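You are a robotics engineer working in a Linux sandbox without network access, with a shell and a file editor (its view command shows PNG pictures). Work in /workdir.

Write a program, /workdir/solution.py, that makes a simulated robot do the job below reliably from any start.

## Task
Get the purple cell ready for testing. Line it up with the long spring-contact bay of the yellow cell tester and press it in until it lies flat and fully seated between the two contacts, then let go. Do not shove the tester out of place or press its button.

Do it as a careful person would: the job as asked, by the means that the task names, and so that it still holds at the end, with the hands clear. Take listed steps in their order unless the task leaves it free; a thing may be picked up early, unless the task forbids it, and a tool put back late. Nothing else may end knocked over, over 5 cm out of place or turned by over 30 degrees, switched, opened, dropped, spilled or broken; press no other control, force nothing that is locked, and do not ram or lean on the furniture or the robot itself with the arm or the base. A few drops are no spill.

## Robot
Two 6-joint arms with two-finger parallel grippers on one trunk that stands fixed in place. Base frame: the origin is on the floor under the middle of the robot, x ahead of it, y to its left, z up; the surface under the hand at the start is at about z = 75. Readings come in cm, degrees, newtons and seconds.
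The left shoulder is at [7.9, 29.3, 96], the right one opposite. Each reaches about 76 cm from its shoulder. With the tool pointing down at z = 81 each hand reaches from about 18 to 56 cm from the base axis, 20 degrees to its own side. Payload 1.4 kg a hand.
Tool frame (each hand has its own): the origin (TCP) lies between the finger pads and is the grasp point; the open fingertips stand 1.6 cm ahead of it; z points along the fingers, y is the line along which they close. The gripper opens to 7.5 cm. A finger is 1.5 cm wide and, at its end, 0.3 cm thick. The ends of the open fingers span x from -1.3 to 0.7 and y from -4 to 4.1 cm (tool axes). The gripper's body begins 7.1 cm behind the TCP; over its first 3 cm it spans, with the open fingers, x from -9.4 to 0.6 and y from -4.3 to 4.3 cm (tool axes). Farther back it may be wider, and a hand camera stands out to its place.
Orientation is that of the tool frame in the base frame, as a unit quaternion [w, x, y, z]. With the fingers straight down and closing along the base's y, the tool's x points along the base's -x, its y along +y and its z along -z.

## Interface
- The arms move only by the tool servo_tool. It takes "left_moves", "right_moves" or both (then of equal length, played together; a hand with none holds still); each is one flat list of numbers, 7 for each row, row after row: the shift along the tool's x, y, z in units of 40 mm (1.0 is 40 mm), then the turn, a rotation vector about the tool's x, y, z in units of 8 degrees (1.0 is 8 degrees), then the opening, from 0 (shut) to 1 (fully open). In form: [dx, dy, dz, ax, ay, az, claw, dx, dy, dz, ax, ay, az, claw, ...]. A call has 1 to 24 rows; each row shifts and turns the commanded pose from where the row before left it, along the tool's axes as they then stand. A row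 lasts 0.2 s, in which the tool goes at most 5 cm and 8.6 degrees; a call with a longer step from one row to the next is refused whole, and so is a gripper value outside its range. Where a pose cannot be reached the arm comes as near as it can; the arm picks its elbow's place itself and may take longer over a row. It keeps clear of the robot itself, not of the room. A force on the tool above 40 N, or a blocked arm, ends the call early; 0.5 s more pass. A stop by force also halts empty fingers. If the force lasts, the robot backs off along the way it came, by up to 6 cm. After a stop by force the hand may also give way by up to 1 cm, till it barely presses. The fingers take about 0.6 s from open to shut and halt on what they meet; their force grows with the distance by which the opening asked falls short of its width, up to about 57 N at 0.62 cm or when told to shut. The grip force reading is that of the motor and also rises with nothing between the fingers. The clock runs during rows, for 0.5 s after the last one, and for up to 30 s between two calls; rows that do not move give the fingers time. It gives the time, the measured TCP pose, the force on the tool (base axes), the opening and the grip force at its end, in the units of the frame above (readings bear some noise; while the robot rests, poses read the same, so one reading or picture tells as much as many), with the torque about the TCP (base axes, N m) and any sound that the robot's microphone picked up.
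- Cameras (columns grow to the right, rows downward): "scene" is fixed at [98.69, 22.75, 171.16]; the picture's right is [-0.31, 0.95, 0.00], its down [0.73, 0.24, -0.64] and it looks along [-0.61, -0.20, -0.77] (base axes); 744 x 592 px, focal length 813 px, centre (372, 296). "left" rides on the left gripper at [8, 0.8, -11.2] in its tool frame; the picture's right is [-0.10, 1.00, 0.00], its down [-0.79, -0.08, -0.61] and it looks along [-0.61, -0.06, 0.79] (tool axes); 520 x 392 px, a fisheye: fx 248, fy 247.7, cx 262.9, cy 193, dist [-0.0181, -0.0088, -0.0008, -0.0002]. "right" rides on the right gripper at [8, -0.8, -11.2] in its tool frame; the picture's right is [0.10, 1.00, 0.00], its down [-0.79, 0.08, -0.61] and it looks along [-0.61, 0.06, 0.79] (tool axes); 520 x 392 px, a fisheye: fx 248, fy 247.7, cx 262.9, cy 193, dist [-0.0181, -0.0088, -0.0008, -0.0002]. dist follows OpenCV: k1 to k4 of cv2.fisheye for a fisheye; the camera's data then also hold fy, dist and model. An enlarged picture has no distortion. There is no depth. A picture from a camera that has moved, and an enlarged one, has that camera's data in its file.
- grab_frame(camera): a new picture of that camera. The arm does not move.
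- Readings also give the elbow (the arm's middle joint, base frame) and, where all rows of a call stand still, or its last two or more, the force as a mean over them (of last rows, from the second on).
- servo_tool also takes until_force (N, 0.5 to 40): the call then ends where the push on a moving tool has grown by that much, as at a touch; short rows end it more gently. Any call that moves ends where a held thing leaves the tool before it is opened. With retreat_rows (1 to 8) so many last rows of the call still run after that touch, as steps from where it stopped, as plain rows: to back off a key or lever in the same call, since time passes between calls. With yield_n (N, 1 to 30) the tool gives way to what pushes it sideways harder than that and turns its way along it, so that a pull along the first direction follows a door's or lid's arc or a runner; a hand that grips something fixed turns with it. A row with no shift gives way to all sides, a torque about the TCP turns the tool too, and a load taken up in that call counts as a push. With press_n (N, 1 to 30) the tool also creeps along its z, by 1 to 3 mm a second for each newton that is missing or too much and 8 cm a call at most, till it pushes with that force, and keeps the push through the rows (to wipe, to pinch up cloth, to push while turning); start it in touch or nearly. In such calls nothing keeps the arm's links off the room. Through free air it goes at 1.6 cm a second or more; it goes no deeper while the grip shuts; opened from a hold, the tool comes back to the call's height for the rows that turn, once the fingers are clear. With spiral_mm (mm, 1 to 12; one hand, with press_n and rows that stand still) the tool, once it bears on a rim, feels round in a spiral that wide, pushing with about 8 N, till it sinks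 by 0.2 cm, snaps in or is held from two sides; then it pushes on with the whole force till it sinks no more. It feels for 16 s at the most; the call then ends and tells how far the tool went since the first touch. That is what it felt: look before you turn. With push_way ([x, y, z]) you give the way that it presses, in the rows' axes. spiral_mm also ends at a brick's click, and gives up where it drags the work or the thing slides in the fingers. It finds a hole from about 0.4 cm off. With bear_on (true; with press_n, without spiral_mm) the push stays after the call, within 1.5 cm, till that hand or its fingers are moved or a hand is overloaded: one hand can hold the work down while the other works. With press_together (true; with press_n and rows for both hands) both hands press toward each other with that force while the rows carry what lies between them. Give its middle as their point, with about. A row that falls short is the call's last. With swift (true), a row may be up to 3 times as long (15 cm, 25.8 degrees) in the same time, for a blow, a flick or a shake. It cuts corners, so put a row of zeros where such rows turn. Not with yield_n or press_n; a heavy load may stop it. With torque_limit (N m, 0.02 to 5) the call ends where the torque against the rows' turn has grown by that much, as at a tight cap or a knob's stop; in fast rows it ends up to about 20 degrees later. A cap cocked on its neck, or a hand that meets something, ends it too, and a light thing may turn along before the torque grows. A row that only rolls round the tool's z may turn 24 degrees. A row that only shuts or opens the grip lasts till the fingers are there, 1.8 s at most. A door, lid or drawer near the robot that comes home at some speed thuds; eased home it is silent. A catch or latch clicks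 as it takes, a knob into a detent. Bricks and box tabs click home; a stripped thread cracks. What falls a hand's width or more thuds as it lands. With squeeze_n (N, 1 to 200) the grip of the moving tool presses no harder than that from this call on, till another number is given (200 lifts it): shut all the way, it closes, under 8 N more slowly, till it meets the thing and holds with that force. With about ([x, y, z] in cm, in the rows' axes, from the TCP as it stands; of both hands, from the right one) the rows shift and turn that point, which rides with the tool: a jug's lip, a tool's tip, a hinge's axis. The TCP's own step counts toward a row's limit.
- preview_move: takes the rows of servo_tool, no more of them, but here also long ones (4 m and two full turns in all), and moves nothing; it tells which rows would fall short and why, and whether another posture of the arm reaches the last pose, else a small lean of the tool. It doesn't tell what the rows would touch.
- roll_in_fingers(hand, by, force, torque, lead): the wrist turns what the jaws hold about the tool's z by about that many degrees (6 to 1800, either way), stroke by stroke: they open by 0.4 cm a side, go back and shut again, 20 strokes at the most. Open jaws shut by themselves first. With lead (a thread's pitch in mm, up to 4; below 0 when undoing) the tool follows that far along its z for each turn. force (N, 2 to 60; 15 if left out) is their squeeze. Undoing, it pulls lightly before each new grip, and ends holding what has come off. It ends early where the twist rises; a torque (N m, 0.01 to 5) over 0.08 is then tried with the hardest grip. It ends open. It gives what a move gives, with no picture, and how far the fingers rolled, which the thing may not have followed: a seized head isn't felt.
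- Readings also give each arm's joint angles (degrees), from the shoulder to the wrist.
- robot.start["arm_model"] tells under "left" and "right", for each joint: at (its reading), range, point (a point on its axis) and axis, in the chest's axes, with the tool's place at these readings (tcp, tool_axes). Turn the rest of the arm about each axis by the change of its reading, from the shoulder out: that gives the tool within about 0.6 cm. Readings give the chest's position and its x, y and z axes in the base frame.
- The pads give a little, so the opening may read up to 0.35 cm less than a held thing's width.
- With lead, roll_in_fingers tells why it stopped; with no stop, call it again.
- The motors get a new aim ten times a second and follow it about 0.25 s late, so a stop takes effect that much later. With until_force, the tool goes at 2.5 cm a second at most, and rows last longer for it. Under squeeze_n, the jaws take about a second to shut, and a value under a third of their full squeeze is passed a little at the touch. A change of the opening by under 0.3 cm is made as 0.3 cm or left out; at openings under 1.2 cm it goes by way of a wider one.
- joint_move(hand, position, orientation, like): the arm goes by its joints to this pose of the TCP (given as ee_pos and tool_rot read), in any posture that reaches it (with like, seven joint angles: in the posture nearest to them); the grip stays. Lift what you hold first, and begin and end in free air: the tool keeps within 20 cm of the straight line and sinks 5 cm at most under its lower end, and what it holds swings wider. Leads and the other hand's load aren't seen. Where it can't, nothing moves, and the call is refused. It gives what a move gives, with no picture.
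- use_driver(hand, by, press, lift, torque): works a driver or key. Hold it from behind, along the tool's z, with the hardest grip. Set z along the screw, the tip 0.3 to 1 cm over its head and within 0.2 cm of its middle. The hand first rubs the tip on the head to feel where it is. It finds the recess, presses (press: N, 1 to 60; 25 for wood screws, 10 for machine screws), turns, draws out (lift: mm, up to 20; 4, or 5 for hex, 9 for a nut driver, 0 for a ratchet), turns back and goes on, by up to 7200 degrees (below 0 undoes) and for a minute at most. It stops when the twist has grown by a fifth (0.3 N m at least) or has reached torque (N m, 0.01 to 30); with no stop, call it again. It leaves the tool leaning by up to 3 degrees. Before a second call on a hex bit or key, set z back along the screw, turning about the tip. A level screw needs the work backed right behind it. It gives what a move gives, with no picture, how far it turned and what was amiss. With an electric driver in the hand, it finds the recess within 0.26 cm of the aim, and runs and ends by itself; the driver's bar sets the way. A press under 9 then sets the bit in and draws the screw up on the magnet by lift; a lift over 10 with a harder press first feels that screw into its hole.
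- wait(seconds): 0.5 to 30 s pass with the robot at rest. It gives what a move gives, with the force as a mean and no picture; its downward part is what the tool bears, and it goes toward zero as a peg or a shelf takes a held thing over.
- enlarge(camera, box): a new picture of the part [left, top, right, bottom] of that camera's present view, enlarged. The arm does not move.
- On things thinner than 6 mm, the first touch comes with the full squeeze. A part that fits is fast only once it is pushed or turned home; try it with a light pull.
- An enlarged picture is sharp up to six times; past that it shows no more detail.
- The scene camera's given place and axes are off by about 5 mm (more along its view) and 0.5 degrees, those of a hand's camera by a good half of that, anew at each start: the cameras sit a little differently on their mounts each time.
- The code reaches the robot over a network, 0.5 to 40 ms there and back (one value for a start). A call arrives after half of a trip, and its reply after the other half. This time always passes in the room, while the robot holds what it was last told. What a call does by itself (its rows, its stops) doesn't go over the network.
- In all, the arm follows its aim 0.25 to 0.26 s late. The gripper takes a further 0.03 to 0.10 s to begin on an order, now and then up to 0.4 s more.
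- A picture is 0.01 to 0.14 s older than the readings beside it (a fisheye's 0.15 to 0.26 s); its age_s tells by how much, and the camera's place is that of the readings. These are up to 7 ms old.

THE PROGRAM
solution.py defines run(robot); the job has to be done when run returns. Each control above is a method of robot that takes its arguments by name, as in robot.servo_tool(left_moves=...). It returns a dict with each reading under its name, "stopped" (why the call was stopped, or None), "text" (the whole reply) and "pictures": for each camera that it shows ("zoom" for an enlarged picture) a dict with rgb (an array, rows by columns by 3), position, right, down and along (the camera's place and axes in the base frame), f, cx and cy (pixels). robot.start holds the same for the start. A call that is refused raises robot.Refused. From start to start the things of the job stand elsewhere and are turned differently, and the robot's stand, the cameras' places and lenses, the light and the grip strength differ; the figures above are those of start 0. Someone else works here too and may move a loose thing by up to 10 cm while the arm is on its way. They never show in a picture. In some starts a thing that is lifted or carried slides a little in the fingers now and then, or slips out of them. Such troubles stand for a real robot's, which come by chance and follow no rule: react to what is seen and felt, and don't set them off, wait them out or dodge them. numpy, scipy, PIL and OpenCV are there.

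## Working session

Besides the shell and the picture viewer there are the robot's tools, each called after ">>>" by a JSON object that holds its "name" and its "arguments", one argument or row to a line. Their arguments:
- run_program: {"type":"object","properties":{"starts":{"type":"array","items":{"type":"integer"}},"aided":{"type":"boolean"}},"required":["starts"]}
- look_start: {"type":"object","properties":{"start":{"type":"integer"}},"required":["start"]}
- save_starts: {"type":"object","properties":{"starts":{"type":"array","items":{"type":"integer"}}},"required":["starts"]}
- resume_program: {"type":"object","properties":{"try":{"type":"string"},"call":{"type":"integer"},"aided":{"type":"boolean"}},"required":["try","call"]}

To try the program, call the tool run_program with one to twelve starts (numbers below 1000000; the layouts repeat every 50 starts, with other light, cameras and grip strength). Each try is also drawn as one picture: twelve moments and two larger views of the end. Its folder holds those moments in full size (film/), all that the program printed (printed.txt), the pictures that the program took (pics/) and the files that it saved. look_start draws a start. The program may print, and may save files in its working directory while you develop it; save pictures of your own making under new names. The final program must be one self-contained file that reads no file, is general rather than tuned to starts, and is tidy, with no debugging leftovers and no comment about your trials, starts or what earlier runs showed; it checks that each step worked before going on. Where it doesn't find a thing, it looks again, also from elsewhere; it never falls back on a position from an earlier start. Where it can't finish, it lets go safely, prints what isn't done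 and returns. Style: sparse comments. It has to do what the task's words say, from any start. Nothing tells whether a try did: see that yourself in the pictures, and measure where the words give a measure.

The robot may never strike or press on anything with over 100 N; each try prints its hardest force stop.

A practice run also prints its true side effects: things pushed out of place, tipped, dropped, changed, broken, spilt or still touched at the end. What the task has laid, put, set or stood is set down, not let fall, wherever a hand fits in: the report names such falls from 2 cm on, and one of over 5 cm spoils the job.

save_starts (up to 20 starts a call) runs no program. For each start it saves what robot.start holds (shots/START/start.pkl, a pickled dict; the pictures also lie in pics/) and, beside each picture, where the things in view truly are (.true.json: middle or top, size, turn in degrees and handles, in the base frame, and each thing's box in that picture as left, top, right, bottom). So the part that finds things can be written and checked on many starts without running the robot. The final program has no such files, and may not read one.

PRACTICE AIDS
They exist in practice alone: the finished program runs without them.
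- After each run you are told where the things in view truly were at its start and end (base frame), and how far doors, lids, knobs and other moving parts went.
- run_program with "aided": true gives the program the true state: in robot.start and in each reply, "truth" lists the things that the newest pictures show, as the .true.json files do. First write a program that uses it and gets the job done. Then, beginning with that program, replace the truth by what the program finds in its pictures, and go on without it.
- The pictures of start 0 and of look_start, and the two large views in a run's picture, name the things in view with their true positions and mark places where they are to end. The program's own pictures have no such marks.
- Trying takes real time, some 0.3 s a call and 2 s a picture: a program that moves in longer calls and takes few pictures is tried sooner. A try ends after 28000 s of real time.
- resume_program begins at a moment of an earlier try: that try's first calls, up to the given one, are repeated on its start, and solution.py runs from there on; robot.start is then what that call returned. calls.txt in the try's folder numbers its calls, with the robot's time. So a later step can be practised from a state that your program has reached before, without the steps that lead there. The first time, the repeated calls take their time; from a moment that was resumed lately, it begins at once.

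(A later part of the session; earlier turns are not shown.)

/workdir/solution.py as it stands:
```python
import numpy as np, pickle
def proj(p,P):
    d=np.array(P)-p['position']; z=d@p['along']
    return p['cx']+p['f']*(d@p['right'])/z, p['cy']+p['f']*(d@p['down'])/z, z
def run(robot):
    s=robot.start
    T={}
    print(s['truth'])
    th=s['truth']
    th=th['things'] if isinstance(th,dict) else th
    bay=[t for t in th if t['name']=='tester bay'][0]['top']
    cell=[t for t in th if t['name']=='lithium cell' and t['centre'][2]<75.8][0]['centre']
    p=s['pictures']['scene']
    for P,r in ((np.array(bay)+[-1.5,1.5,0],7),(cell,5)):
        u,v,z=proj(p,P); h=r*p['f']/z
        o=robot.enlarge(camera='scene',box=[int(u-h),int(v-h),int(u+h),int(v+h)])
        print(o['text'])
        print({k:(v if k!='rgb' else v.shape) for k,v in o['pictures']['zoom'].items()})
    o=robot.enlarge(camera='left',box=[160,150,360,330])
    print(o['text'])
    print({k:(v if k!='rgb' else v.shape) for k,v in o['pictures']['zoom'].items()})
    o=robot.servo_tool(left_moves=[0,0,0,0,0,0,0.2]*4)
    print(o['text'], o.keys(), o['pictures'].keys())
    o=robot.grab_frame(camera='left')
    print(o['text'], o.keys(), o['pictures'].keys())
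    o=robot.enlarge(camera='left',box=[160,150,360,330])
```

>>> {"name": "run_program", "arguments": {
  "starts": [3,4],
  "aided": true
}}

```text
start 3: the program ran to its end; ended at 2 s after 6 calls; force stops 0; side effects: none; picture: runs/004_start3/film.png
truly, at the start (base frame, cm): lithium cell middle [34.0, -10.4, 75.7], turned -132.0 degrees; tester bay top [48.9, 0.6, 76.2], turned 45.0 degrees; left pad reverse key middle [42.6, -24.1, 77.5], slid to -0.0 (shut 0.0, open 0.2); left pad inner key middle [42.7, -26.0, 77.5], slid to -0.0 (shut 0.0, open 0.2); right pad reverse key middle [38.4, -29.2, 77.5], slid to -0.0 (shut 0.0, open 0.2); remote control lid middle [41.0, -26.9, 77.0], turned to -0.0 degrees (shut 0.0, open 125.0); left pad outer key middle [44.6, -23.9, 77.5], slid to -0.0 (shut 0.0, open 0.2); lithium cell middle [39.4, -25.7, 75.9], turned -129.0 degrees; right pad inner key middle [40.2, -29.2, 77.5], slid to -0.0 (shut 0.0, open 0.2); left pad forward key middle [44.6, -25.8, 77.5], slid to -0.0 (shut 0.0, open 0.2); right pad outer key middle [38.6, -31.1, 77.5], slid to -0.0 (shut 0.0, open 0.2); remote control middle [41.1, -27.1, 76.0], turned -129.0 degrees; right pad forward key middle [40.5, -31.0, 77.5], slid to -0.0 (shut 0.0, open 0.2); near small motor middle [39.9, -35.2, 75.8], turned 53.0 degrees; test button middle [48.5, 3.8, 76.5], slid to -0.0 (shut 0.0, open 0.2); cell tester middle [47.0, 2.5, 76.2], turned 45.0 degrees
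truly, at the end (base frame, cm): lithium cell middle [34.0, -10.4, 75.7], turned -132.0 degrees; tester bay top [48.9, 0.6, 76.2], turned 45.0 degrees; left pad reverse key middle [42.6, -24.1, 77.5], slid to -0.0 (shut 0.0, open 0.2); left pad inner key middle [42.7, -26.0, 77.5], slid to -0.0 (shut 0.0, open 0.2); right pad reverse key middle [38.4, -29.2, 77.5], slid to -0.0 (shut 0.0, open 0.2); remote control lid middle [41.0, -26.9, 77.0], turned to -0.0 degrees (shut 0.0, open 125.0); left pad outer key middle [44.6, -23.9, 77.5], slid to -0.0 (shut 0.0, open 0.2); lithium cell middle [39.4, -25.7, 75.9], turned -129.0 degrees; right pad inner key middle [40.2, -29.2, 77.5], slid to -0.0 (shut 0.0, open 0.2); left pad forward key middle [44.6, -25.8, 77.5], slid to -0.0 (shut 0.0, open 0.2); right pad outer key middle [38.6, -31.1, 77.5], slid to -0.0 (shut 0.0, open 0.2); remote control middle [41.1, -27.1, 76.0], turned -129.0 degrees; right pad forward key middle [40.5, -31.0, 77.5], slid to -0.0 (shut 0.0, open 0.2); near small motor middle [39.9, -35.2, 75.8], turned 53.0 degrees; test button middle [48.5, 3.8, 76.5], slid to -0.0 (shut 0.0, open 0.2); cell tester middle [47.0, 2.5, 76.2], turned 45.0 degrees
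truly, parts that move: left pad reverse key slides from 0 (shut) to 2 (open) mm: -0 at the start, -0 to -0 on the way, -0 at the end; left pad inner key slides from 0 (shut) to 2 (open) mm: -0 at the start, -0 to -0 on the way, -0 at the end; right pad reverse key slides from 0 (shut) to 2 (open) mm: -0 at the start, -0 to -0 on the way, -0 at the end; remote control lid turns from 0 (shut) to 125 (open) degrees: -0 at the start, -0 to -0 on the way, -0 at the end; left pad outer key slides from 0 (shut) to 2 (open) mm: -0 at the start, -0 to -0 on the way, -0 at the end; right pad inner key slides from 0 (shut) to 2 (open) mm: -0 at the start, -0 to -0 on the way, -0 at the end; left pad forward key slides from 0 (shut) to 2 (open) mm: -0 at the start, -0 to -0 on the way, -0 at the end; right pad outer key slides from 0 (shut) to 2 (open) mm: -0 at the start, -0 to -0 on the way, -0 at the end
e': [48.5, 3.8, 76.5], 'moves': 'slides', 'axis': [0.0, 0.0, -1.0], 'now': -0.0, 'shut_open': [0.0, 0.2]}, {'name': 'cell tester', 'centre': [47.0, 2.5, 76.2], 'size': [7.6, 8.2, 2.5], 'yaw': 45.0, 'tilt': 0, 'foot_top_z': [75.0, 77.5]}]
4.17 times; it has an f, cx and cy of its own
{'position': array([ 47.28, -61.94, 129.05]), 'right': array([0.9599, 0.2804, 0.    ]), 'down': array([ 0.1489, -0.5097, -0.8474]), 'along': array([-0.2376,  0.8134, -0.531 ]), 'f': 3390.5, 'cx': -390.9, 'cy': -216.8, 'age_s': 0.095, 'rgb': (592, 744, 3)}
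5.33 times; it has an f, cx and cy of its own
{'position': array([ 47.28, -61.94, 129.05]), 'right': array([0.9599, 0.2804, 0.    ]), 'down': array([ 0.1489, -0.5097, -0.8474]), 'along': array([-0.2376,  0.8134, -0.531 ]), 'f': 4337.4, 'cx': 273.3, 'cy': -704.0, 'age_s': 0.058, 'rgb': (592, 744, 3)}
2.15 times; it has an f, cx and cy of its own
{'position': array([ 23.33,  12.28, 106.47]), 'right': array([ 0.1003,  0.9949, -0.0067]), 'down': array([ 0.7861, -0.0752,  0.6134]), 'along': array([ 0.6098, -0.0668, -0.7898]), 'f': 532.3, 'cx': 268.5, 'cy': 130.7, 'age_s': 0.213, 'rgb': (520, 520, 3)}
t: 1.8
left_ee_pos: [31.31, 11.37, 95.35]
left_tool_rot: [0.0, 0.002, 1.0, -0.003]
left_ft_force: [-0.3, 0.3, -0.2]
left_mean force: [0.13, 0.08, -0.01]
left_torque: [0.0, -0.03, -0.04]
left_opening: 1.48
left_grip_force: 0.0
left_joint angles: [31.9, 17.2, 0.0, 90.8, 71.8, 89.6, 31.8]
left_elbow: [14.31, 24.81, 121.2]
right_ee_pos: [34.46, -19.17, 95.27]
right_tool_rot: [0.0, 0.0, 1.0, 0.003]
right_ft_force: [0.5, -0.6, 0.4]
right_mean force: [0.25, 0.05, 0.01]
right_torque: [0.01, 0.0, 0.02]
right_opening: 7.51
right_grip_force: 0.0
right_joint angles: [18.1, 16.3, 0.0, 92.1, 71.5, 89.7, 18.0]
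right_elbow: [15.0, -27.09, 121.29]
left joints allow a turn about the tool's z of: [160.0, -80.0]
chest position: [-0.02, -0.0, 96.0]
chest axes: [[1.0, 0.0, 0.0], [0.0, 1.0, 0.0], [0.0, 0.0, 1.0]] dict_keys(['stopped', 'text', 't', 'left_ee_pos', 'left_tool_rot', 'left_ft_force', 'left_mean force', 'left_torque', 'left_opening', 'left_grip_force', 'left_joint angles', 'left_elbow', 'right_ee_pos', 'right_tool_rot', 'right_ft_force', 'right_mean force', 'right_torque', 'right_opening', 'right_grip_force', 'right_joint angles', 'right_elbow', "left joints allow a turn about the tool's z of", 'chest position', 'chest axes', 'truth', 'pictures']) dict_keys([])
taken dict_keys(['stopped', 'text', 'taken', 'truth', 'pictures']) dict_keys(['left'])

start 4: the program ran to its end; ended at 2 s after 6 calls; force stops 0; side effects: none; picture: runs/004_start4/film.png
truly, at the start (base frame, cm): lithium cell middle [40.8, -5.6, 75.7], turned -57.0 degrees; tester bay top [52.4, 4.2, 76.2], turned 45.0 degrees; cell tester middle [50.6, 6.0, 76.2], turned 45.0 degrees; right pad reverse key middle [41.9, -25.7, 77.5], slid to -0.0 (shut 0.0, open 0.2); test button middle [52.0, 7.4, 76.5], slid to -0.0 (shut 0.0, open 0.2); left pad reverse key middle [46.1, -20.5, 77.5], slid to -0.0 (shut 0.0, open 0.2); lithium cell middle [43.0, -22.1, 75.9], turned -129.0 degrees; remote control lid middle [44.6, -23.4, 77.0], turned to -0.0 degrees (shut 0.0, open 125.0); left pad inner key middle [46.2, -22.4, 77.5], slid to -0.0 (shut 0.0, open 0.2); right pad inner key middle [43.8, -25.7, 77.5], slid to -0.0 (shut 0.0, open 0.2); right pad outer key middle [42.1, -27.5, 77.5], slid to -0.0 (shut 0.0, open 0.2); left pad outer key middle [48.1, -20.4, 77.5], slid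 to -0.0 (shut 0.0, open 0.2); right pad forward key middle [44.0, -27.5, 77.5], slid to -0.0 (shut 0.0, open 0.2); left pad forward key middle [48.2, -22.3, 77.5], slid to -0.0 (shut 0.0, open 0.2); remote control middle [44.6, -23.5, 76.0], turned -129.0 degrees; near small motor flag middle [43.0, -31.3, 75.8], turned to -0.0 degrees (shut 0.0, open 360.0)
truly, at the end (base frame, cm): lithium cell middle [40.8, -5.6, 75.7], turned -57.0 degrees; tester bay top [52.4, 4.2, 76.2], turned 45.0 degrees; cell tester middle [50.6, 6.0, 76.2], turned 45.0 degrees; right pad reverse key middle [41.9, -25.7, 77.5], slid to -0.0 (shut 0.0, open 0.2); test button middle [52.0, 7.4, 76.5], slid to -0.0 (shut 0.0, open 0.2); left pad reverse key middle [46.1, -20.5, 77.5], slid to -0.0 (shut 0.0, open 0.2); lithium cell middle [43.0, -22.1, 75.9], turned -129.0 degrees; remote control lid middle [44.6, -23.4, 77.0], turned to -0.0 degrees (shut 0.0, open 125.0); left pad inner key middle [46.2, -22.4, 77.5], slid to -0.0 (shut 0.0, open 0.2); right pad inner key middle [43.8, -25.7, 77.5], slid to -0.0 (shut 0.0, open 0.2); right pad outer key middle [42.1, -27.5, 77.5], slid to -0.0 (shut 0.0, open 0.2); left pad outer key middle [48.1, -20.4, 77.5], slid to -0.0 (shut 0.0, open 0.2); right pad forward key middle [44.0, -27.5, 77.5], slid to -0.0 (shut 0.0, open 0.2); left pad forward key middle [48.2, -22.3, 77.5], slid to -0.0 (shut 0.0, open 0.2); remote control middle [44.6, -23.5, 76.0], turned -129.0 degrees; near small motor flag middle [43.0, -31.3, 75.8], turned to -0.0 degrees (shut 0.0, open 360.0)
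truly, parts that move: right pad reverse key slides from 0 (shut) to 2 (open) mm: -0 at the start, -0 to -0 on the way, -0 at the end; test button slides from 0 (shut) to 2 (open) mm: -0 at the start, -0 to -0 on the way, -0 at the end; left pad reverse key slides from 0 (shut) to 2 (open) mm: -0 at the start, -0 to -0 on the way, -0 at the end; remote control lid turns from 0 (shut) to 125 (open) degrees: -0 at the start, -0 to -0 on the way, -0 at the end; left pad inner key slides from 0 (shut) to 2 (open) mm: -0 at the start, -0 to -0 on the way, -0 at the end; right pad inner key slides from 0 (shut) to 2 (open) mm: -0 at the start, -0 to -0 on the way, -0 at the end; right pad outer key slides from 0 (shut) to 2 (open) mm: -0 at the start, -0 to -0 on the way, -0 at the end; left pad outer key slides from 0 (shut) to 2 (open) mm: -0 at the start, -0 to -0 on the way, -0 at the end
.0, 'tilt': 0, 'foot_top_z': [75.0, 76.9]}, {'name': 'near small motor flag', 'centre': [43.0, -31.3, 75.8], 'moves': 'turns', 'axis': [-0.8, 0.6, 0.0], 'pivot': [43.0, -31.3, 75.8], 'now': -0.0, 'shut_open': [0.0, 360.0]}]
3.97 times; it has an f, cx and cy of its own
{'position': array([ 81.98,   0.9 , 144.74]), 'right': array([-0.0393,  0.9992,  0.    ]), 'down': array([ 0.7717,  0.0304, -0.6353]), 'along': array([-0.6348, -0.025 , -0.7723]), 'f': 3058.0, 'cx': 119.7, 'cy': -532.4, 'age_s': 0.093, 'rgb': (592, 744, 3)}
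6.10 times; it has an f, cx and cy of its own
{'position': array([ 81.98,   0.9 , 144.74]), 'right': array([-0.0393,  0.9992,  0.    ]), 'down': array([ 0.7717,  0.0304, -0.6353]), 'along': array([-0.6348, -0.025 , -0.7723]), 'f': 4697.3, 'cx': 661.9, 'cy': -402.8, 'age_s': 0.056, 'rgb': (592, 744, 3)}
2.15 times; it has an f, cx and cy of its own
{'position': array([ 23.59,  11.41, 106.52]), 'right': array([ 0.1015,  0.9948, -0.0088]), 'down': array([ 0.7886, -0.075 ,  0.6104]), 'along': array([ 0.6066, -0.069 , -0.792 ]), 'f': 532.3, 'cx': 268.5, 'cy': 130.7, 'age_s': 0.211, 'rgb': (520, 520, 3)}
t: 1.8
left_ee_pos: [31.55, 10.57, 95.36]
left_tool_rot: [-0.001, 0.002, 1.0, -0.005]
left_ft_force: [0.6, 0.8, -0.2]
left_mean force: [0.05, 0.08, -0.01]
left_torque: [-0.01, 0.01, 0.0]
left_opening: 1.54
left_grip_force: 0.0
left_joint angles: [32.8, 18.6, 0.0, 88.8, 72.3, 89.5, 32.6]
left_elbow: [14.8, 24.31, 120.99]
right_ee_pos: [30.65, -13.0, 100.11]
right_tool_rot: [0.001, -0.001, 1.0, 0.004]
right_ft_force: [0.6, 0.5, -0.5]
right_mean force: [0.12, -0.27, -0.02]
right_torque: [-0.02, 0.01, -0.01]
right_opening: 7.5
right_grip_force: 0.0
right_joint angles: [30.2, 14.1, 0.0, 83.9, 81.7, 89.6, 30.1]
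right_elbow: [13.31, -25.8, 121.62]
left joints allow a turn about the tool's z of: [160.0, -80.0]
chest position: [0.0, 0.02, 96.01]
chest axes: [[1.0, 0.0, 0.0], [0.0, 1.0, 0.0], [0.0, 0.0, 1.0]] dict_keys(['stopped', 'text', 't', 'left_ee_pos', 'left_tool_rot', 'left_ft_force', 'left_mean force', 'left_torque', 'left_opening', 'left_grip_force', 'left_joint angles', 'left_elbow', 'right_ee_pos', 'right_tool_rot', 'right_ft_force', 'right_mean force', 'right_torque', 'right_opening', 'right_grip_force', 'right_joint angles', 'right_elbow', "left joints allow a turn about the tool's z of", 'chest position', 'chest axes', 'truth', 'pictures']) dict_keys([])
taken dict_keys(['stopped', 'text', 'taken', 'truth', 'pictures']) dict_keys(['left'])
```

```bash
cd /workdir; ls -R runs/004_start3 runs/004_start4; cat runs/004_start3/calls.txt
```

```text
runs/004_start3:
calls.txt
film
film.png
pics
printed.txt
solution.py

runs/004_start3/film:
00_0s.png
01_0s.png
02_0s.png
03_0s.png
04_0s.png
05_0s.png
06_2s.png
07_2s.png
08_2s.png
09_2s.png
10_2s.png
11_2s.png

runs/004_start3/pics:
000_left.json
000_left.png
000_right.json
000_right.png
000_scene.json
000_scene.png
001_zoom.json
001_zoom.png
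002_zoom.json
002_zoom.png
003_zoom.json
003_zoom.png
005_left.json
005_left.png
006_zoom.json
006_zoom.png

runs/004_start4:
calls.txt
film
film.png
pics
printed.txt
solution.py

runs/004_start4/film:
00_0s.png
01_0s.png
02_0s.png
03_0s.png
04_0s.png
05_0s.png
06_2s.png
07_2s.png
08_2s.png
09_2s.png
10_2s.png
11_2s.png

runs/004_start4/pics:
000_left.json
000_left.png
000_right.json
000_right.png
000_scene.json
000_scene.png
001_zoom.json
001_zoom.png
002_zoom.json
002_zoom.png
003_zoom.json
003_zoom.png
005_left.json
005_left.png
006_zoom.json
006_zoom.png
1 0.0 s enlarge
2 0.1 s enlarge
3 0.1 s enlarge
4 1.8 s servo_tool
5 1.9 s grab_frame
6 1.9 s enlarge
```

View /workdir/runs/004_start4/film.png

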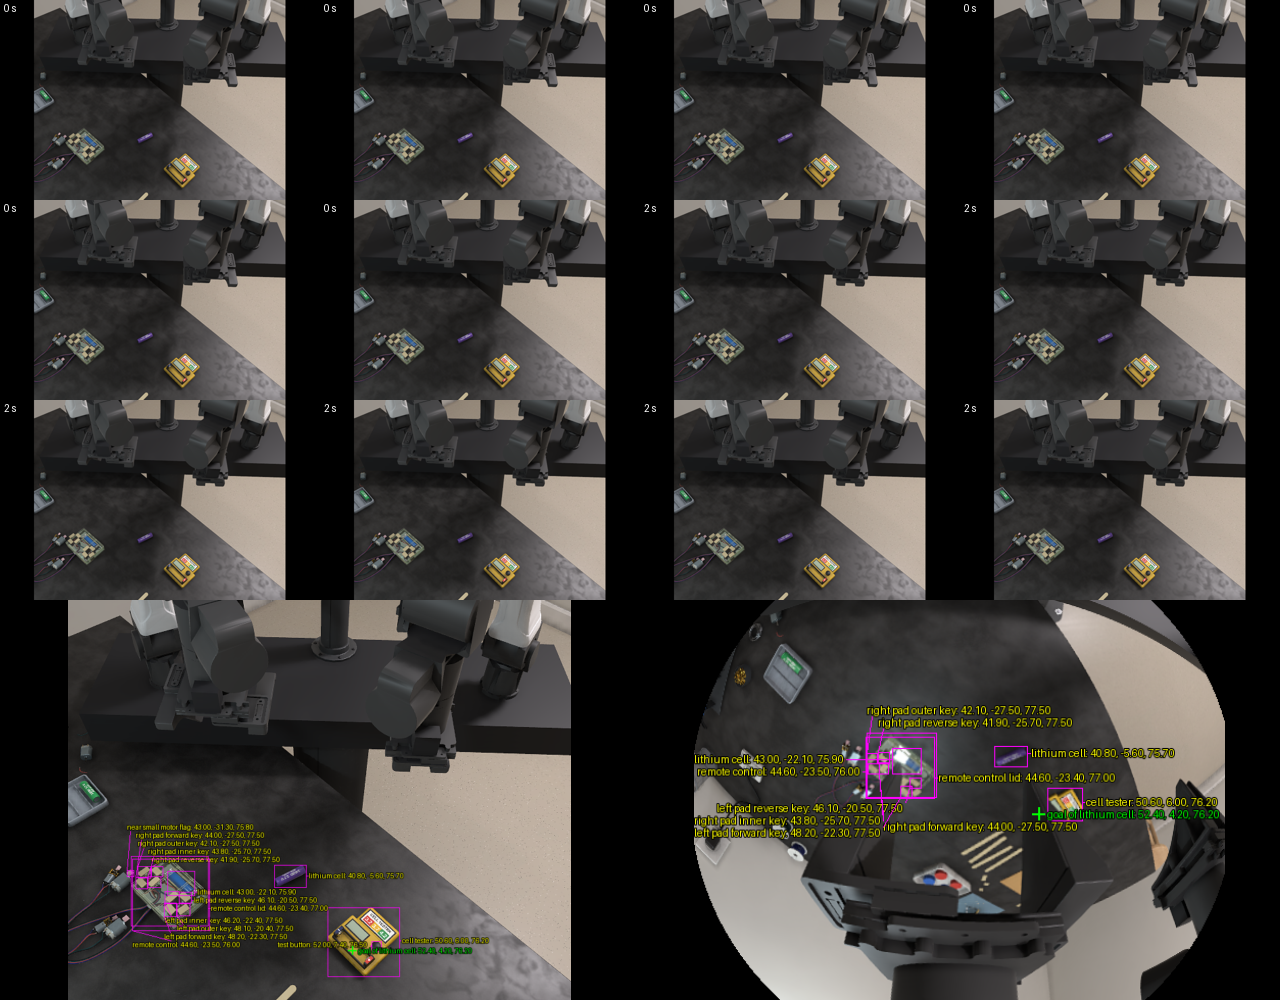

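View /workdir/runs/004_start4/pics/001_zoom.png

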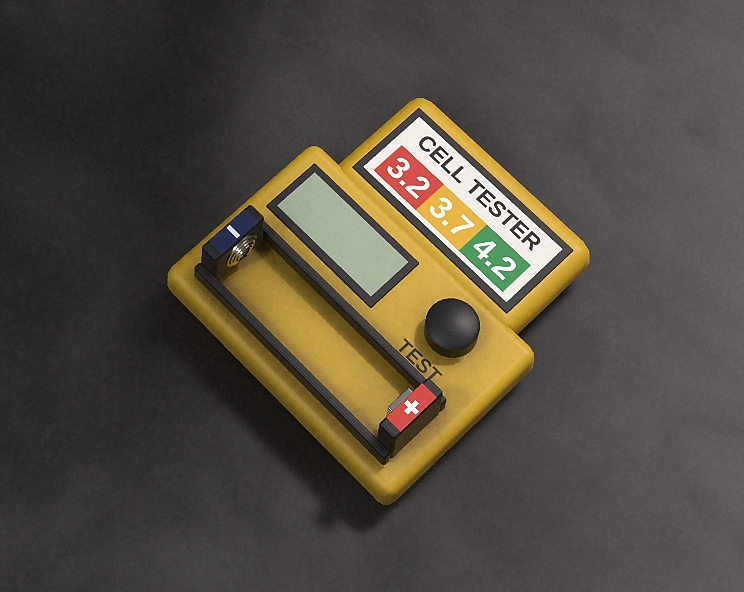

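View /workdir/runs/004_start3/pics/001_zoom.png

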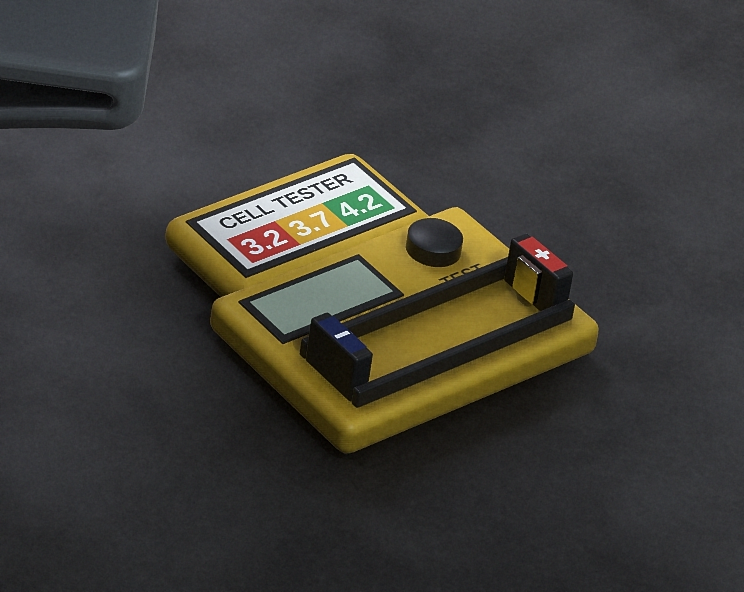

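View /workdir/runs/004_start4/pics/002_zoom.png

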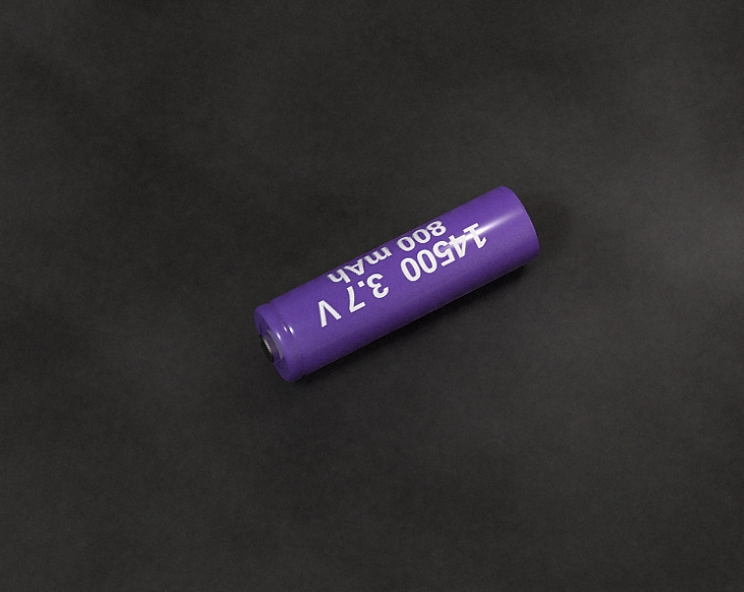

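View /workdir/runs/004_start4/pics/006_zoom.png

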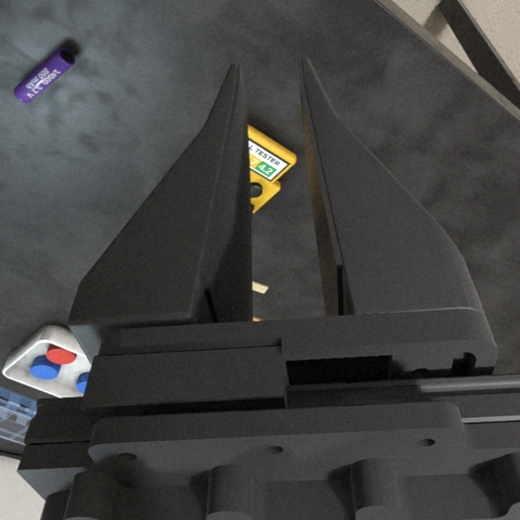

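```bash
cd /workdir; cat > kin.py <<'E'
import numpy as np
from scipy.spatial.transform import Rotation as Rot
def rotvec(v):
    v=np.asarray(v,float); a=np.linalg.norm(v)
    if a<1e-12: return np.eye(3)
    k=v/a; K=np.array([[0,-k[2],k[1]],[k[2],0,-k[0]],[-k[1],k[0],0]])
    return np.eye(3)+np.sin(a)*K+(1-np.cos(a))*K@K
def logrot(R): return Rot.from_matrix(R).as_rotvec()
class Arm:
    def __init__(s,start,hand):
        m=start['arm_model'][hand]
        C=np.array(start['chest axes']).T; c=np.array(start['chest position'])
        use=[i for i,a in enumerate(m['axis']) if np.linalg.norm(a)>0.5]
        s.use=use
        s.at=np.radians(np.array(m['at'])[use]); s.range=np.radians(np.array(m['range'])[use])
        s.point=np.array(m['point'])[use]@C.T+c
        s.axis=np.array(m['axis'])[use]@C.T; s.axis/=np.linalg.norm(s.axis,axis=1)[:,None]
        s.tcp=C@np.array(m['tcp'])+c
        s.R=Rot.from_matrix(C@np.array(m['tool_axes']).T).as_matrix()
    def fk(s,q):
        R=np.eye(3); t=np.zeros(3); P=[];A=[]
        for i in range(6):
            P.append(R@s.point[i]+t); A.append(R@s.axis[i])
            Ri=rotvec(s.axis[i]*(q[i]-s.at[i]))
            t=t+R@(s.point[i]-Ri@s.point[i]); R=R@Ri
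        p=R@s.tcp+t; P=np.array(P);A=np.array(A)
        return p,R@s.R,np.vstack([np.cross(A,p-P).T,A.T]),P
    def ik(s,p,R,q=None):
        q=(s.at if q is None else q).copy()
        for it in range(60):
            pp,RR,J,_=s.fk(q)
            e=np.r_[p-pp,20*logrot(R@RR.T)]
            if np.linalg.norm(e)<0.01: return q
            J=J*np.array([1,1,1,20,20,20])[:,None]
            d=np.linalg.solve(J.T@J+0.5*np.eye(6),J.T@e)
            q=np.clip(q+d*min(1,0.4/np.abs(d).max()),s.range[:,0],s.range[:,1])
        return None
def tool(phi,roll=0,pitch=0):
    """-x along heading phi; roll about heading; pitch about tool y"""
    D=np.diag([-1.,1,-1])
    return rotvec([0,0,np.radians(phi)])@rotvec([np.radians(roll),0,0])@rotvec([0,-np.radians(pitch),0])@D
E
cat > t1.py <<'E'
from kin import *
import pickle
d=pickle.load(open('shots/0/start.pkl','rb'))
np.set_printoptions(precision=0,suppress=True)
for hand in('left','right'):
  A=Arm(d,hand)
  for bay in [(45.3,4.2),(48.9,0.6),(52.4,4.2),(52.4,-2.9),(55.9,0.6),(59.5,4.2),(52.4,11.3)]:
    for phi in (45,-135):
        best=[]
        for roll in range(-40,41,5):
            for pitch in range(-45,50,5):
                if hand=='left' and pitch: continue
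                if hand=='right' and roll: continue
                q0=A.at.copy(); q0[5]=np.radians((phi+29) if hand=='left' else 0)
                q=A.ik(np.array([*bay,78.5]),tool(phi,roll,pitch),q0)
                if q is not None: best.append((abs(roll)+abs(pitch),roll,pitch,np.degrees(q)))
        best.sort(key=lambda b:b[0])
        print(hand,bay,phi,[(b[1],b[2],b[3]) for b in best[:3]])
E
python3 t1.py
```

```text
left (45.3, 4.2) 45 [(0, 0, array([28., 57., 65., 58., 90., 73.])), (-5, 0, array([28., 52., 74., 49., 89., 73.])), (5, 0, array([29., 63., 53., 68., 91., 74.]))]
left (45.3, 4.2) -135 [(0, 0, array([ 39.,  53.,  73.,  54.,  90., -96.])), (-5, 0, array([ 39.,  58.,  63.,  64.,  91., -96.])), (5, 0, array([ 38.,  48.,  82.,  45.,  89., -97.]))]
left (48.9, 0.6) 45 [(0, 0, array([30., 78., 24., 78., 90., 75.])), (-5, 0, array([29., 66., 47., 62., 89., 74.])), (-10, 0, array([29., 60., 60., 50., 87., 74.]))]
left (48.9, 0.6) -135 [(0, 0, array([ 39.,  68.,  44.,  68.,  90., -96.])), (5, 0, array([ 39.,  60.,  58.,  56.,  89., -96.])), (10, 0, array([ 39.,  55.,  69.,  46.,  89., -96.]))]
left (52.4, 4.2) 45 [(-5, 0, array([24., 74., 33., 69., 88., 69.])), (-10, 0, array([24., 65., 51., 55., 86., 69.])), (-15, 0, array([23., 59., 62., 44., 84., 69.]))]
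left (52.4, 4.2) -135 [(0, 0, array([  34.,   71.,   38.,   71.,   90., -101.])), (5, 0, array([  33.,   63.,   54.,   58.,   89., -102.])), (10, 0, array([  33.,   57.,   66.,   47.,   88., -102.]))]
left (52.4, -2.9) 45 [(-15, 0, array([30., 70., 42., 54., 86., 75.])), (-20, 0, array([30., 63., 56., 41., 85., 75.])), (-25, 0, array([29., 59., 67., 30., 83., 76.]))]
left (52.4, -2.9) -135 [(10, 0, array([ 39.,  72.,  37.,  61.,  89., -95.])), (15, 0, array([ 39.,  64.,  54.,  47.,  89., -96.])), (20, 0, array([ 39.,  58.,  66.,  36.,  88., -96.]))]
left (55.9, 0.6) 45 [(-20, 0, array([24., 69., 45., 47., 83., 71.])), (-25, 0, array([24., 63., 58., 35., 81., 71.])), (-30, 0, array([23., 59., 68., 25., 79., 71.]))]
left (55.9, 0.6) -135 [(10, 0, array([  34.,   76.,   27.,   66.,   88., -101.])), (15, 0, array([  34.,   66.,   49.,   50.,   87., -101.])), (20, 0, array([  34.,   60.,   62.,   38.,   86., -101.]))]
left (59.5, 4.2) 45 [(-25, 0, array([19., 71., 43., 44., 79., 66.])), (-30, 0, array([18., 65., 56., 32., 77., 66.])), (-35, 0, array([18., 62., 65., 21., 75., 67.]))]
left (59.5, 4.2) -135 [(15, 0, array([  29.,   72.,   38.,   56.,   86., -106.])), (20, 0, array([  28.,   64.,   54.,   42.,   84., -106.])), (25, 0, array([  28.,   60.,   65.,   31.,   83., -106.]))]
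left (52.4, 11.3) 45 [(0, 0, array([17., 70., 39., 71., 90., 62.])), (-5, 0, array([17., 63., 54., 59., 88., 62.])), (-10, 0, array([16., 58., 64., 49., 85., 61.]))]
left (52.4, 11.3) -135 [(0, 0, array([  27.,   58.,   63.,   59.,   90., -108.])), (-5, 0, array([  27.,   64.,   51.,   69.,   92., -108.])), (5, 0, array([  26.,   53.,   73.,   50.,   88., -109.]))]
right (45.3, 4.2) 45 [(0, 10, array([41., 72., 35., 63., 89., -4.])), (0, 15, array([41., 63., 53., 49., 89., -4.])), (0, 20, array([41., 57., 65., 38., 89., -4.]))]
right (45.3, 4.2) -135 []
right (48.9, 0.6) 45 [(0, 10, array([36., 76., 26., 68., 88., -9.])), (0, 15, array([35., 65., 49., 51., 88., -9.])), (0, 20, array([35., 58., 62., 40., 87., -9.]))]
right (48.9, 0.6) -135 []
right (52.4, 4.2) 45 [(0, 25, array([36., 69., 43., 43., 86., -8.])), (0, 30, array([36., 62., 58., 31., 85., -8.])), (0, 35, array([35., 57., 69., 19., 85., -8.]))]
right (52.4, 4.2) -135 []
right (52.4, -2.9) 45 [(0, 15, array([ 30.,  69.,  40.,  56.,  86., -14.])), (0, 20, array([ 30.,  62.,  56.,  43.,  85., -14.])), (0, 25, array([ 29.,  56.,  67.,  33.,  83., -14.]))]
right (52.4, -2.9) -135 []
right (55.9, 0.6) 45 [(0, 25, array([ 31.,  74.,  33.,  49.,  84., -13.])), (0, 30, array([ 30.,  65.,  51.,  34.,  83., -13.])), (0, 35, array([ 30.,  60.,  63.,  23.,  81., -12.]))]
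right (55.9, 0.6) -135 []
right (59.5, 4.2) 45 [(0, 40, array([ 31.,  71.,  44.,  26.,  81., -11.])), (0, 45, array([ 31.,  66.,  57.,  13.,  80., -10.]))]
right (59.5, 4.2) -135 []
right (52.4, 11.3) 45 [(0, 35, array([41., 71., 41., 33., 88., -3.])), (0, 40, array([41., 65., 56., 19., 88., -3.])), (0, 45, array([41., 61., 66.,  8., 87., -3.]))]
right (52.4, 11.3) -135 []
```

```bash
cd /workdir; cat > mot.py <<'E'
def quat(q): return Rot.from_quat([q[1],q[2],q[3],q[0]]).as_matrix()
def rows_between(p0,R0,p1,R1,claw,step=2.0,turn=6.0,n=None):
    w=logrot(R0.T@R1)
    n=n or max(1,int(np.ceil(max(np.linalg.norm(p1-p0)/step,np.degrees(np.linalg.norm(w))/turn))))
    out=[];R=R0
    for i in range(n):
        out+=[*(R.T@(p1-p0)/n/4),*(np.degrees(w)/n/8),claw]
        R=R@rotvec(w/n)
    return [float(x) for x in out]
E
cat > body.py <<'E'
def run(robot):
    np.set_printoptions(precision=2,suppress=True,linewidth=200)
    s=robot.start
    th=s['truth']
    bay=np.array([t for t in th if t['name']=='tester bay'][0]['top'])
    st={'o':s}
    def pose(): return np.array(st['o']['left_ee_pos']),quat(st['o']['left_tool_rot'])
    def call(rows,**k):
        for i in range(0,len(rows),168):
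            st['o']=robot.servo_tool(left_moves=rows[i:i+168],**k)
        return st['o']
    p,R=pose()
    tp=bay+[0,0,6]; tR=tool(-135,15)
    o=call(rows_between(p,R,p+[6,0,0],tool(-60),.2))
    o=call(rows_between(p+[6,0,0],tool(-60),tp,tR,.2))
    def rep(tag):
        p,R=pose(); o=st['o']
        print(tag,p-tp,np.degrees(logrot(R@tR.T)),o['left_ft_force'],o['left_joint angles'],o['stopped'],o['t'])
    rep('arr')
    for i in range(3):
        call([0,0,0,0,0,0,.2]); rep('zero')
    robot.enlarge(camera='left',box=[200,120,330,250])
    robot.grab_frame(camera='left')
    robot.grab_frame(camera='scene')
    for ax in range(3):
        for sg in (1,-1):
            for i in range(6):
                d=np.zeros(3); d[ax]=0.1*sg
                call([*(tR.T@d/4),0,0,0,.2]); rep(f'{ax} {sg}')
    pc=s['pictures']['scene']
    d=bay+[0,0,8]-pc['position']; z=d@pc['along']; u=pc['cx']+pc['f']*(d@pc['right'])/z; v=pc['cy']+pc['f']*(d@pc['down'])/z; h=10*pc['f']/z
    robot.enlarge(camera='scene',box=[int(u-h),int(v-h),int(u+h),int(v+h)])
E
cat kin.py mot.py body.py > solution.py
```

```text
(no output)
```

>>> {"name": "run_program", "arguments": {
  "starts": [4],
  "aided": true
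}}

```text
start 4: the program crashed; ended at 34 s after 45 calls; force stops 0; side effects: none; picture: runs/005_start4/film.png
truly, at the start (base frame, cm): lithium cell middle [40.8, -5.6, 75.7], turned -57.0 degrees; tester bay top [52.4, 4.2, 76.2], turned 45.0 degrees; cell tester middle [50.6, 6.0, 76.2], turned 45.0 degrees; right pad reverse key middle [41.9, -25.7, 77.5], slid to -0.0 (shut 0.0, open 0.2); test button middle [52.0, 7.4, 76.5], slid to -0.0 (shut 0.0, open 0.2); left pad reverse key middle [46.1, -20.5, 77.5], slid to -0.0 (shut 0.0, open 0.2); lithium cell middle [43.0, -22.1, 75.9], turned -129.0 degrees; remote control lid middle [44.6, -23.4, 77.0], turned to -0.0 degrees (shut 0.0, open 125.0); left pad inner key middle [46.2, -22.4, 77.5], slid to -0.0 (shut 0.0, open 0.2); right pad inner key middle [43.8, -25.7, 77.5], slid to -0.0 (shut 0.0, open 0.2); right pad outer key middle [42.1, -27.5, 77.5], slid to -0.0 (shut 0.0, open 0.2); left pad outer key middle [48.1, -20.4, 77.5], slid to -0.0 (shut 0.0, open 0.2); right pad forward key middle [44.0, -27.5, 77.5], slid to -0.0 (shut 0.0, open 0.2); left pad forward key middle [48.2, -22.3, 77.5], slid to -0.0 (shut 0.0, open 0.2); remote control middle [44.6, -23.5, 76.0], turned -129.0 degrees; near small motor flag middle [43.0, -31.3, 75.8], turned to -0.0 degrees (shut 0.0, open 360.0)
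truly, at the end (base frame, cm): lithium cell middle [40.8, -5.6, 75.7], turned -57.0 degrees; tester bay top [52.4, 4.2, 76.2], turned 45.0 degrees; test button middle [52.0, 7.4, 76.5], slid to -0.0 (shut 0.0, open 0.2); cell tester middle [50.6, 6.0, 76.2], turned 45.0 degrees; craft stick offcut middle [65.5, 5.5, 75.1], turned -35.0 degrees; craft stick middle [61.9, -7.4, 75.1], turned -132.0 degrees; craft stick middle [64.3, -6.0, 75.1], turned -125.0 degrees; craft stick middle [67.6, -1.7, 75.1], turned -127.0 degrees; craft stick middle [66.7, -4.6, 75.1], turned -132.0 degrees; craft stick offcut middle [75.0, -4.9, 75.1], turned -95.0 degrees; cardboard plate middle [77.1, 6.4, 75.1], turned -131.0 degrees; left pad outer key middle [48.1, -20.4, 77.5], slid to -0.0 (shut 0.0, open 0.2); left pad reverse key middle [46.1, -20.5, 77.5], slid to -0.0 (shut 0.0, open 0.2); craft stick offcut middle [77.8, -3.9, 75.1], turned 160.0 degrees; left pad forward key middle [48.2, -22.3, 77.5], slid to -0.0 (shut 0.0, open 0.2); right pad reverse key middle [41.9, -25.7, 77.5], slid to -0.0 (shut 0.0, open 0.2)
truly, parts that move: right pad reverse key slides from 0 (shut) to 2 (open) mm: -0 at the start, -0 to -0 on the way, -0 at the end; test button slides from 0 (shut) to 2 (open) mm: -0 at the start, -0 to -0 on the way, -0 at the end; left pad reverse key slides from 0 (shut) to 2 (open) mm: -0 at the start, -0 to -0 on the way, -0 at the end; remote control lid turns from 0 (shut) to 125 (open) degrees: -0 at the start, -0 to -0 on the way, -0 at the end; left pad inner key slides from 0 (shut) to 2 (open) mm: -0 at the start, -0 to -0 on the way, -0 at the end; right pad inner key slides from 0 (shut) to 2 (open) mm: -0 at the start, -0 to -0 on the way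, -0 at the end; right pad outer key slides from 0 (shut) to 2 (open) mm: -0 at the start, -0 to -0 on the way, -0 at the end; left pad outer key slides from 0 (shut) to 2 (open) mm: -0 at the start, -0 to -0 on the way, -0 at the end
e 22.6
1 -1 [-0.18  0.46 -0.58] [0.51 0.74 0.25] [0.7, -0.8, -1.1] [32.4, 49.5, 0.0, 73.2, 43.5, 86.9, -101.9] None 23.3
1 -1 [-0.25  0.34 -0.61] [0.51 0.72 0.15] [-0.2, 1.0, 0.0] [32.6, 49.6, 0.0, 73.2, 43.5, 86.9, -101.9] None 24.0
1 -1 [-0.21  0.37 -0.58] [0.51 0.72 0.15] [-1.2, 0.4, -1.2] [32.5, 49.5, 0.0, 73.2, 43.5, 86.9, -101.9] None 24.8
1 -1 [-0.1   0.22 -0.39] [0.39 0.43 0.17] [-1.7, 1.6, -1.0] [32.7, 49.5, 0.0, 72.8, 43.5, 87.0, -101.8] None 25.5
2 1 [-0.11  0.21 -0.39] [0.39 0.43 0.17] [-0.3, -0.1, -1.1] [32.6, 49.5, 0.0, 72.8, 43.5, 87.0, -101.9] None 26.2
2 1 [-0.07  0.19 -0.29] [0.39 0.41 0.06] [-2.0, 1.5, -0.8] [32.6, 49.5, 0.0, 72.6, 43.7, 87.0, -101.9] None 27.0
2 1 [-0.06  0.21 -0.26] [0.39 0.41 0.06] [-2.1, 2.2, -1.4] [32.6, 49.5, 0.0, 72.5, 43.8, 87.0, -101.9] None 27.7
2 1 [-0.08  0.24 -0.24] [0.39 0.43 0.17] [-2.4, 1.7, -1.8] [32.6, 49.5, 0.0, 72.5, 44.0, 87.0, -101.9] None 28.4
2 1 [-0.05  0.19 -0.14] [0.39 0.43 0.17] [-1.6, 1.5, -1.7] [32.6, 49.5, 0.0, 72.2, 44.2, 87.0, -101.9] None 29.2
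2 1 [-0.06  0.28 -0.15] [0.45 0.57 0.16] [-1.4, 2.2, -2.4] [32.6, 49.5, 0.0, 72.2, 44.3, 86.9, -101.9] None 29.9
2 -1 [-0.12  0.2  -0.16] [0.55 0.62 0.16] [0.5, 0.8, 0.2] [32.7, 49.5, 0.0, 72.2, 44.3, 87.0, -101.9] None 30.6
2 -1 [-0.11  0.2  -0.16] [0.55 0.62 0.16] [-0.4, 1.2, -0.1] [32.7, 49.5, 0.0, 72.2, 44.3, 87.0, -101.9] None 31.4
2 -1 [-0.1   0.2  -0.14] [0.49 0.47 0.17] [-0.5, 0.8, -0.1] [32.6, 49.5, 0.0, 72.2, 44.3, 87.0, -101.9] None 32.1
2 -1 [ 0.03  0.26 -0.12] [0.43 0.32 0.18] [-3.5, 1.7, 0.6] [32.5, 49.5, 0.0, 72.2, 44.1, 86.9, -101.9] None 32.8
2 -1 [-0.03  0.14 -0.13] [0.44 0.31 0.07] [1.4, -0.4, -0.4] [32.6, 49.5, 0.0, 72.2, 44.1, 87.0, -101.9] None 33.5
2 -1 [ 0.02  0.11 -0.11] [0.33 0.26 0.07] [2.4, -1.3, -0.5] [32.6, 49.5, 0.0, 72.2, 43.9, 87.0, -101.9] None 34.3
Traceback (most recent call last):
  File "solution.py", line 82, in run
    robot.enlarge(camera='scene',box=[int(u-h),int(v-h),int(u+h),int(v+h)])
    ~~~~~~~~~~~~~^^^^^^^^^^^^^^^^^^^^^^^^^^^^^^^^^^^^^^^^^^^^^^^^^^^^^^^^^^
Refused: 598 is not a number from 0 to 592
```

```bash
cd /workdir; cat runs/005_start4/printed.txt | head -45; ls runs/005_start4/pics
```

```text
arr [-0.17  0.01  0.39] [0.04 0.04 0.21] [-9.1, 4.4, 0.6] [32.8, 48.6, 0.0, 72.7, 44.0, 86.9, -101.6] None 5.7
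zero [-0.16  0.02  0.41] [0.04 0.04 0.21] [-5.1, 1.9, 1.4] [32.8, 48.6, 0.0, 72.7, 44.0, 87.0, -101.5] None 6.4
zero [-0.16  0.02  0.41] [0.04 0.04 0.21] [-5.7, 2.7, 0.8] [32.8, 48.6, 0.0, 72.7, 44.0, 87.0, -101.5] None 7.2
zero [-0.15  0.02  0.41] [0.04 0.04 0.21] [-4.9, 3.0, 0.5] [32.8, 48.6, 0.0, 72.7, 44.0, 87.0, -101.5] None 7.9
0 1 [-0.04 -0.03  0.45] [-0.03 -0.1   0.33] [-6.4, 3.8, -0.7] [32.8, 48.8, 0.0, 72.4, 44.1, 87.0, -101.5] None 8.7
0 1 [ 0.09 -0.04  0.44] [-0.09 -0.25  0.33] [-5.9, 3.2, 0.7] [32.8, 49.0, 0.0, 72.1, 44.0, 87.0, -101.6] None 9.4
0 1 [ 0.31 -0.11  0.46] [-0.14 -0.41  0.24] [-6.4, 2.6, 0.1] [32.7, 49.3, 0.0, 71.5, 44.1, 87.0, -101.6] None 10.2
0 1 [ 0.34 -0.12  0.49] [-0.2  -0.56  0.25] [-4.8, 2.3, 1.6] [32.7, 49.3, 0.0, 71.4, 44.1, 87.0, -101.6] None 10.9
0 1 [ 0.5  -0.11  0.55] [-0.2  -0.56  0.25] [-5.5, 3.0, 0.2] [32.6, 49.5, 0.0, 70.9, 44.3, 87.0, -101.7] None 11.6
0 1 [ 0.55 -0.12  0.48] [-0.2  -0.56  0.25] [-5.4, 3.0, -0.1] [32.6, 49.7, 0.0, 70.7, 44.3, 87.0, -101.7] None 12.3
0 -1 [ 0.55 -0.12  0.49] [-0.2  -0.56  0.25] [-4.6, 1.8, 0.3] [32.6, 49.7, 0.0, 70.7, 44.3, 87.0, -101.7] None 13.1
0 -1 [ 0.55 -0.13  0.5 ] [-0.2  -0.56  0.25] [-2.4, 0.6, 1.2] [32.6, 49.7, 0.0, 70.7, 44.3, 87.0, -101.7] None 13.8
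0 -1 [ 0.54 -0.14  0.5 ] [-0.2  -0.56  0.25] [0.7, -1.2, 1.0] [32.6, 49.7, 0.0, 70.8, 44.3, 87.0, -101.7] None 14.5
0 -1 [ 0.39 -0.08  0.34] [-0.09 -0.25  0.33] [2.6, -2.7, 1.6] [32.6, 49.7, 0.0, 71.1, 44.3, 87.0, -101.7] None 15.3
0 -1 [ 0.13  0.06 -0.05] [0.14 0.09 0.32] [2.0, -1.9, 0.2] [32.6, 49.7, 0.0, 71.9, 43.9, 87.0, -101.7] None 16.0
0 -1 [ 0.11  0.03 -0.05] [0.15 0.08 0.22] [4.1, -2.5, -0.4] [32.7, 49.7, 0.0, 71.9, 43.9, 87.0, -101.7] None 16.7
1 1 [ 0.01  0.18 -0.24] [0.31 0.29 0.32] [5.1, -2.9, -1.3] [32.6, 49.6, 0.0, 72.3, 43.8, 86.9, -101.7] None 17.5
1 1 [-0.04  0.23 -0.33] [0.38 0.44 0.27] [3.5, -2.5, -0.5] [32.6, 49.6, 0.0, 72.5, 43.8, 86.9, -101.7] None 18.2
1 1 [-0.06  0.26 -0.35] [0.38 0.44 0.27] [5.0, -3.5, 0.3] [32.5, 49.6, 0.0, 72.6, 43.7, 86.9, -101.7] None 18.9
1 1 [-0.16  0.34 -0.49] [0.55 0.63 0.27] [5.1, -4.2, -1.1] [32.5, 49.6, 0.0, 72.9, 43.6, 86.9, -101.8] None 19.7
1 1 [-0.13  0.49 -0.56] [0.51 0.74 0.25] [4.8, -3.7, -0.8] [32.4, 49.5, 0.0, 73.1, 43.6, 86.9, -101.9] None 20.4
1 1 [-0.13  0.52 -0.57] [0.55 0.63 0.27] [9.0, -6.0, -2.0] [32.3, 49.5, 0.0, 73.2, 43.5, 86.9, -101.9] None 21.1
1 -1 [-0.18  0.48 -0.61] [0.51 0.74 0.25] [-0.2, 0.6, -0.3] [32.4, 49.6, 0.0, 73.2, 43.5, 86.9, -101.9] None 21.9
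1 -1 [-0.15  0.52 -0.61] [0.51 0.74 0.25] [-3.4, 0.4, -0.6] [32.4, 49.6, 0.0, 73.2, 43.5, 86.9, -101.9] None 22.6
1 -1 [-0.18  0.46 -0.58] [0.51 0.74 0.25] [0.7, -0.8, -1.1] [32.4, 49.5, 0.0, 73.2, 43.5, 86.9, -101.9] None 23.3
1 -1 [-0.25  0.34 -0.61] [0.51 0.72 0.15] [-0.2, 1.0, 0.0] [32.6, 49.6, 0.0, 73.2, 43.5, 86.9, -101.9] None 24.0
1 -1 [-0.21  0.37 -0.58] [0.51 0.72 0.15] [-1.2, 0.4, -1.2] [32.5, 49.5, 0.0, 73.2, 43.5, 86.9, -101.9] None 24.8
1 -1 [-0.1   0.22 -0.39] [0.39 0.43 0.17] [-1.7, 1.6, -1.0] [32.7, 49.5, 0.0, 72.8, 43.5, 87.0, -101.8] None 25.5
2 1 [-0.11  0.21 -0.39] [0.39 0.43 0.17] [-0.3, -0.1, -1.1] [32.6, 49.5, 0.0, 72.8, 43.5, 87.0, -101.9] None 26.2
2 1 [-0.07  0.19 -0.29] [0.39 0.41 0.06] [-2.0, 1.5, -0.8] [32.6, 49.5, 0.0, 72.6, 43.7, 87.0, -101.9] None 27.0
2 1 [-0.06  0.21 -0.26] [0.39 0.41 0.06] [-2.1, 2.2, -1.4] [32.6, 49.5, 0.0, 72.5, 43.8, 87.0, -101.9] None 27.7
2 1 [-0.08  0.24 -0.24] [0.39 0.43 0.17] [-2.4, 1.7, -1.8] [32.6, 49.5, 0.0, 72.5, 44.0, 87.0, -101.9] None 28.4
2 1 [-0.05  0.19 -0.14] [0.39 0.43 0.17] [-1.6, 1.5, -1.7] [32.6, 49.5, 0.0, 72.2, 44.2, 87.0, -101.9] None 29.2
2 1 [-0.06  0.28 -0.15] [0.45 0.57 0.16] [-1.4, 2.2, -2.4] [32.6, 49.5, 0.0, 72.2, 44.3, 86.9, -101.9] None 29.9
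2 -1 [-0.12  0.2  -0.16] [0.55 0.62 0.16] [0.5, 0.8, 0.2] [32.7, 49.5, 0.0, 72.2, 44.3, 87.0, -101.9] None 30.6
2 -1 [-0.11  0.2  -0.16] [0.55 0.62 0.16] [-0.4, 1.2, -0.1] [32.7, 49.5, 0.0, 72.2, 44.3, 87.0, -101.9] None 31.4
2 -1 [-0.1   0.2  -0.14] [0.49 0.47 0.17] [-0.5, 0.8, -0.1] [32.6, 49.5, 0.0, 72.2, 44.3, 87.0, -101.9] None 32.1
2 -1 [ 0.03  0.26 -0.12] [0.43 0.32 0.18] [-3.5, 1.7, 0.6] [32.5, 49.5, 0.0, 72.2, 44.1, 86.9, -101.9] None 32.8
2 -1 [-0.03  0.14 -0.13] [0.44 0.31 0.07] [1.4, -0.4, -0.4] [32.6, 49.5, 0.0, 72.2, 44.1, 87.0, -101.9] None 33.5
2 -1 [ 0.02  0.11 -0.11] [0.33 0.26 0.07] [2.4, -1.3, -0.5] [32.6, 49.5, 0.0, 72.2, 43.9, 87.0, -101.9] None 34.3
Traceback (most recent call last):
000_left.json
000_left.png
000_right.json
000_right.png
000_scene.json
000_scene.png
007_zoom.json
007_zoom.png
008_left.json
008_left.png
009_scene.json
009_scene.png
```

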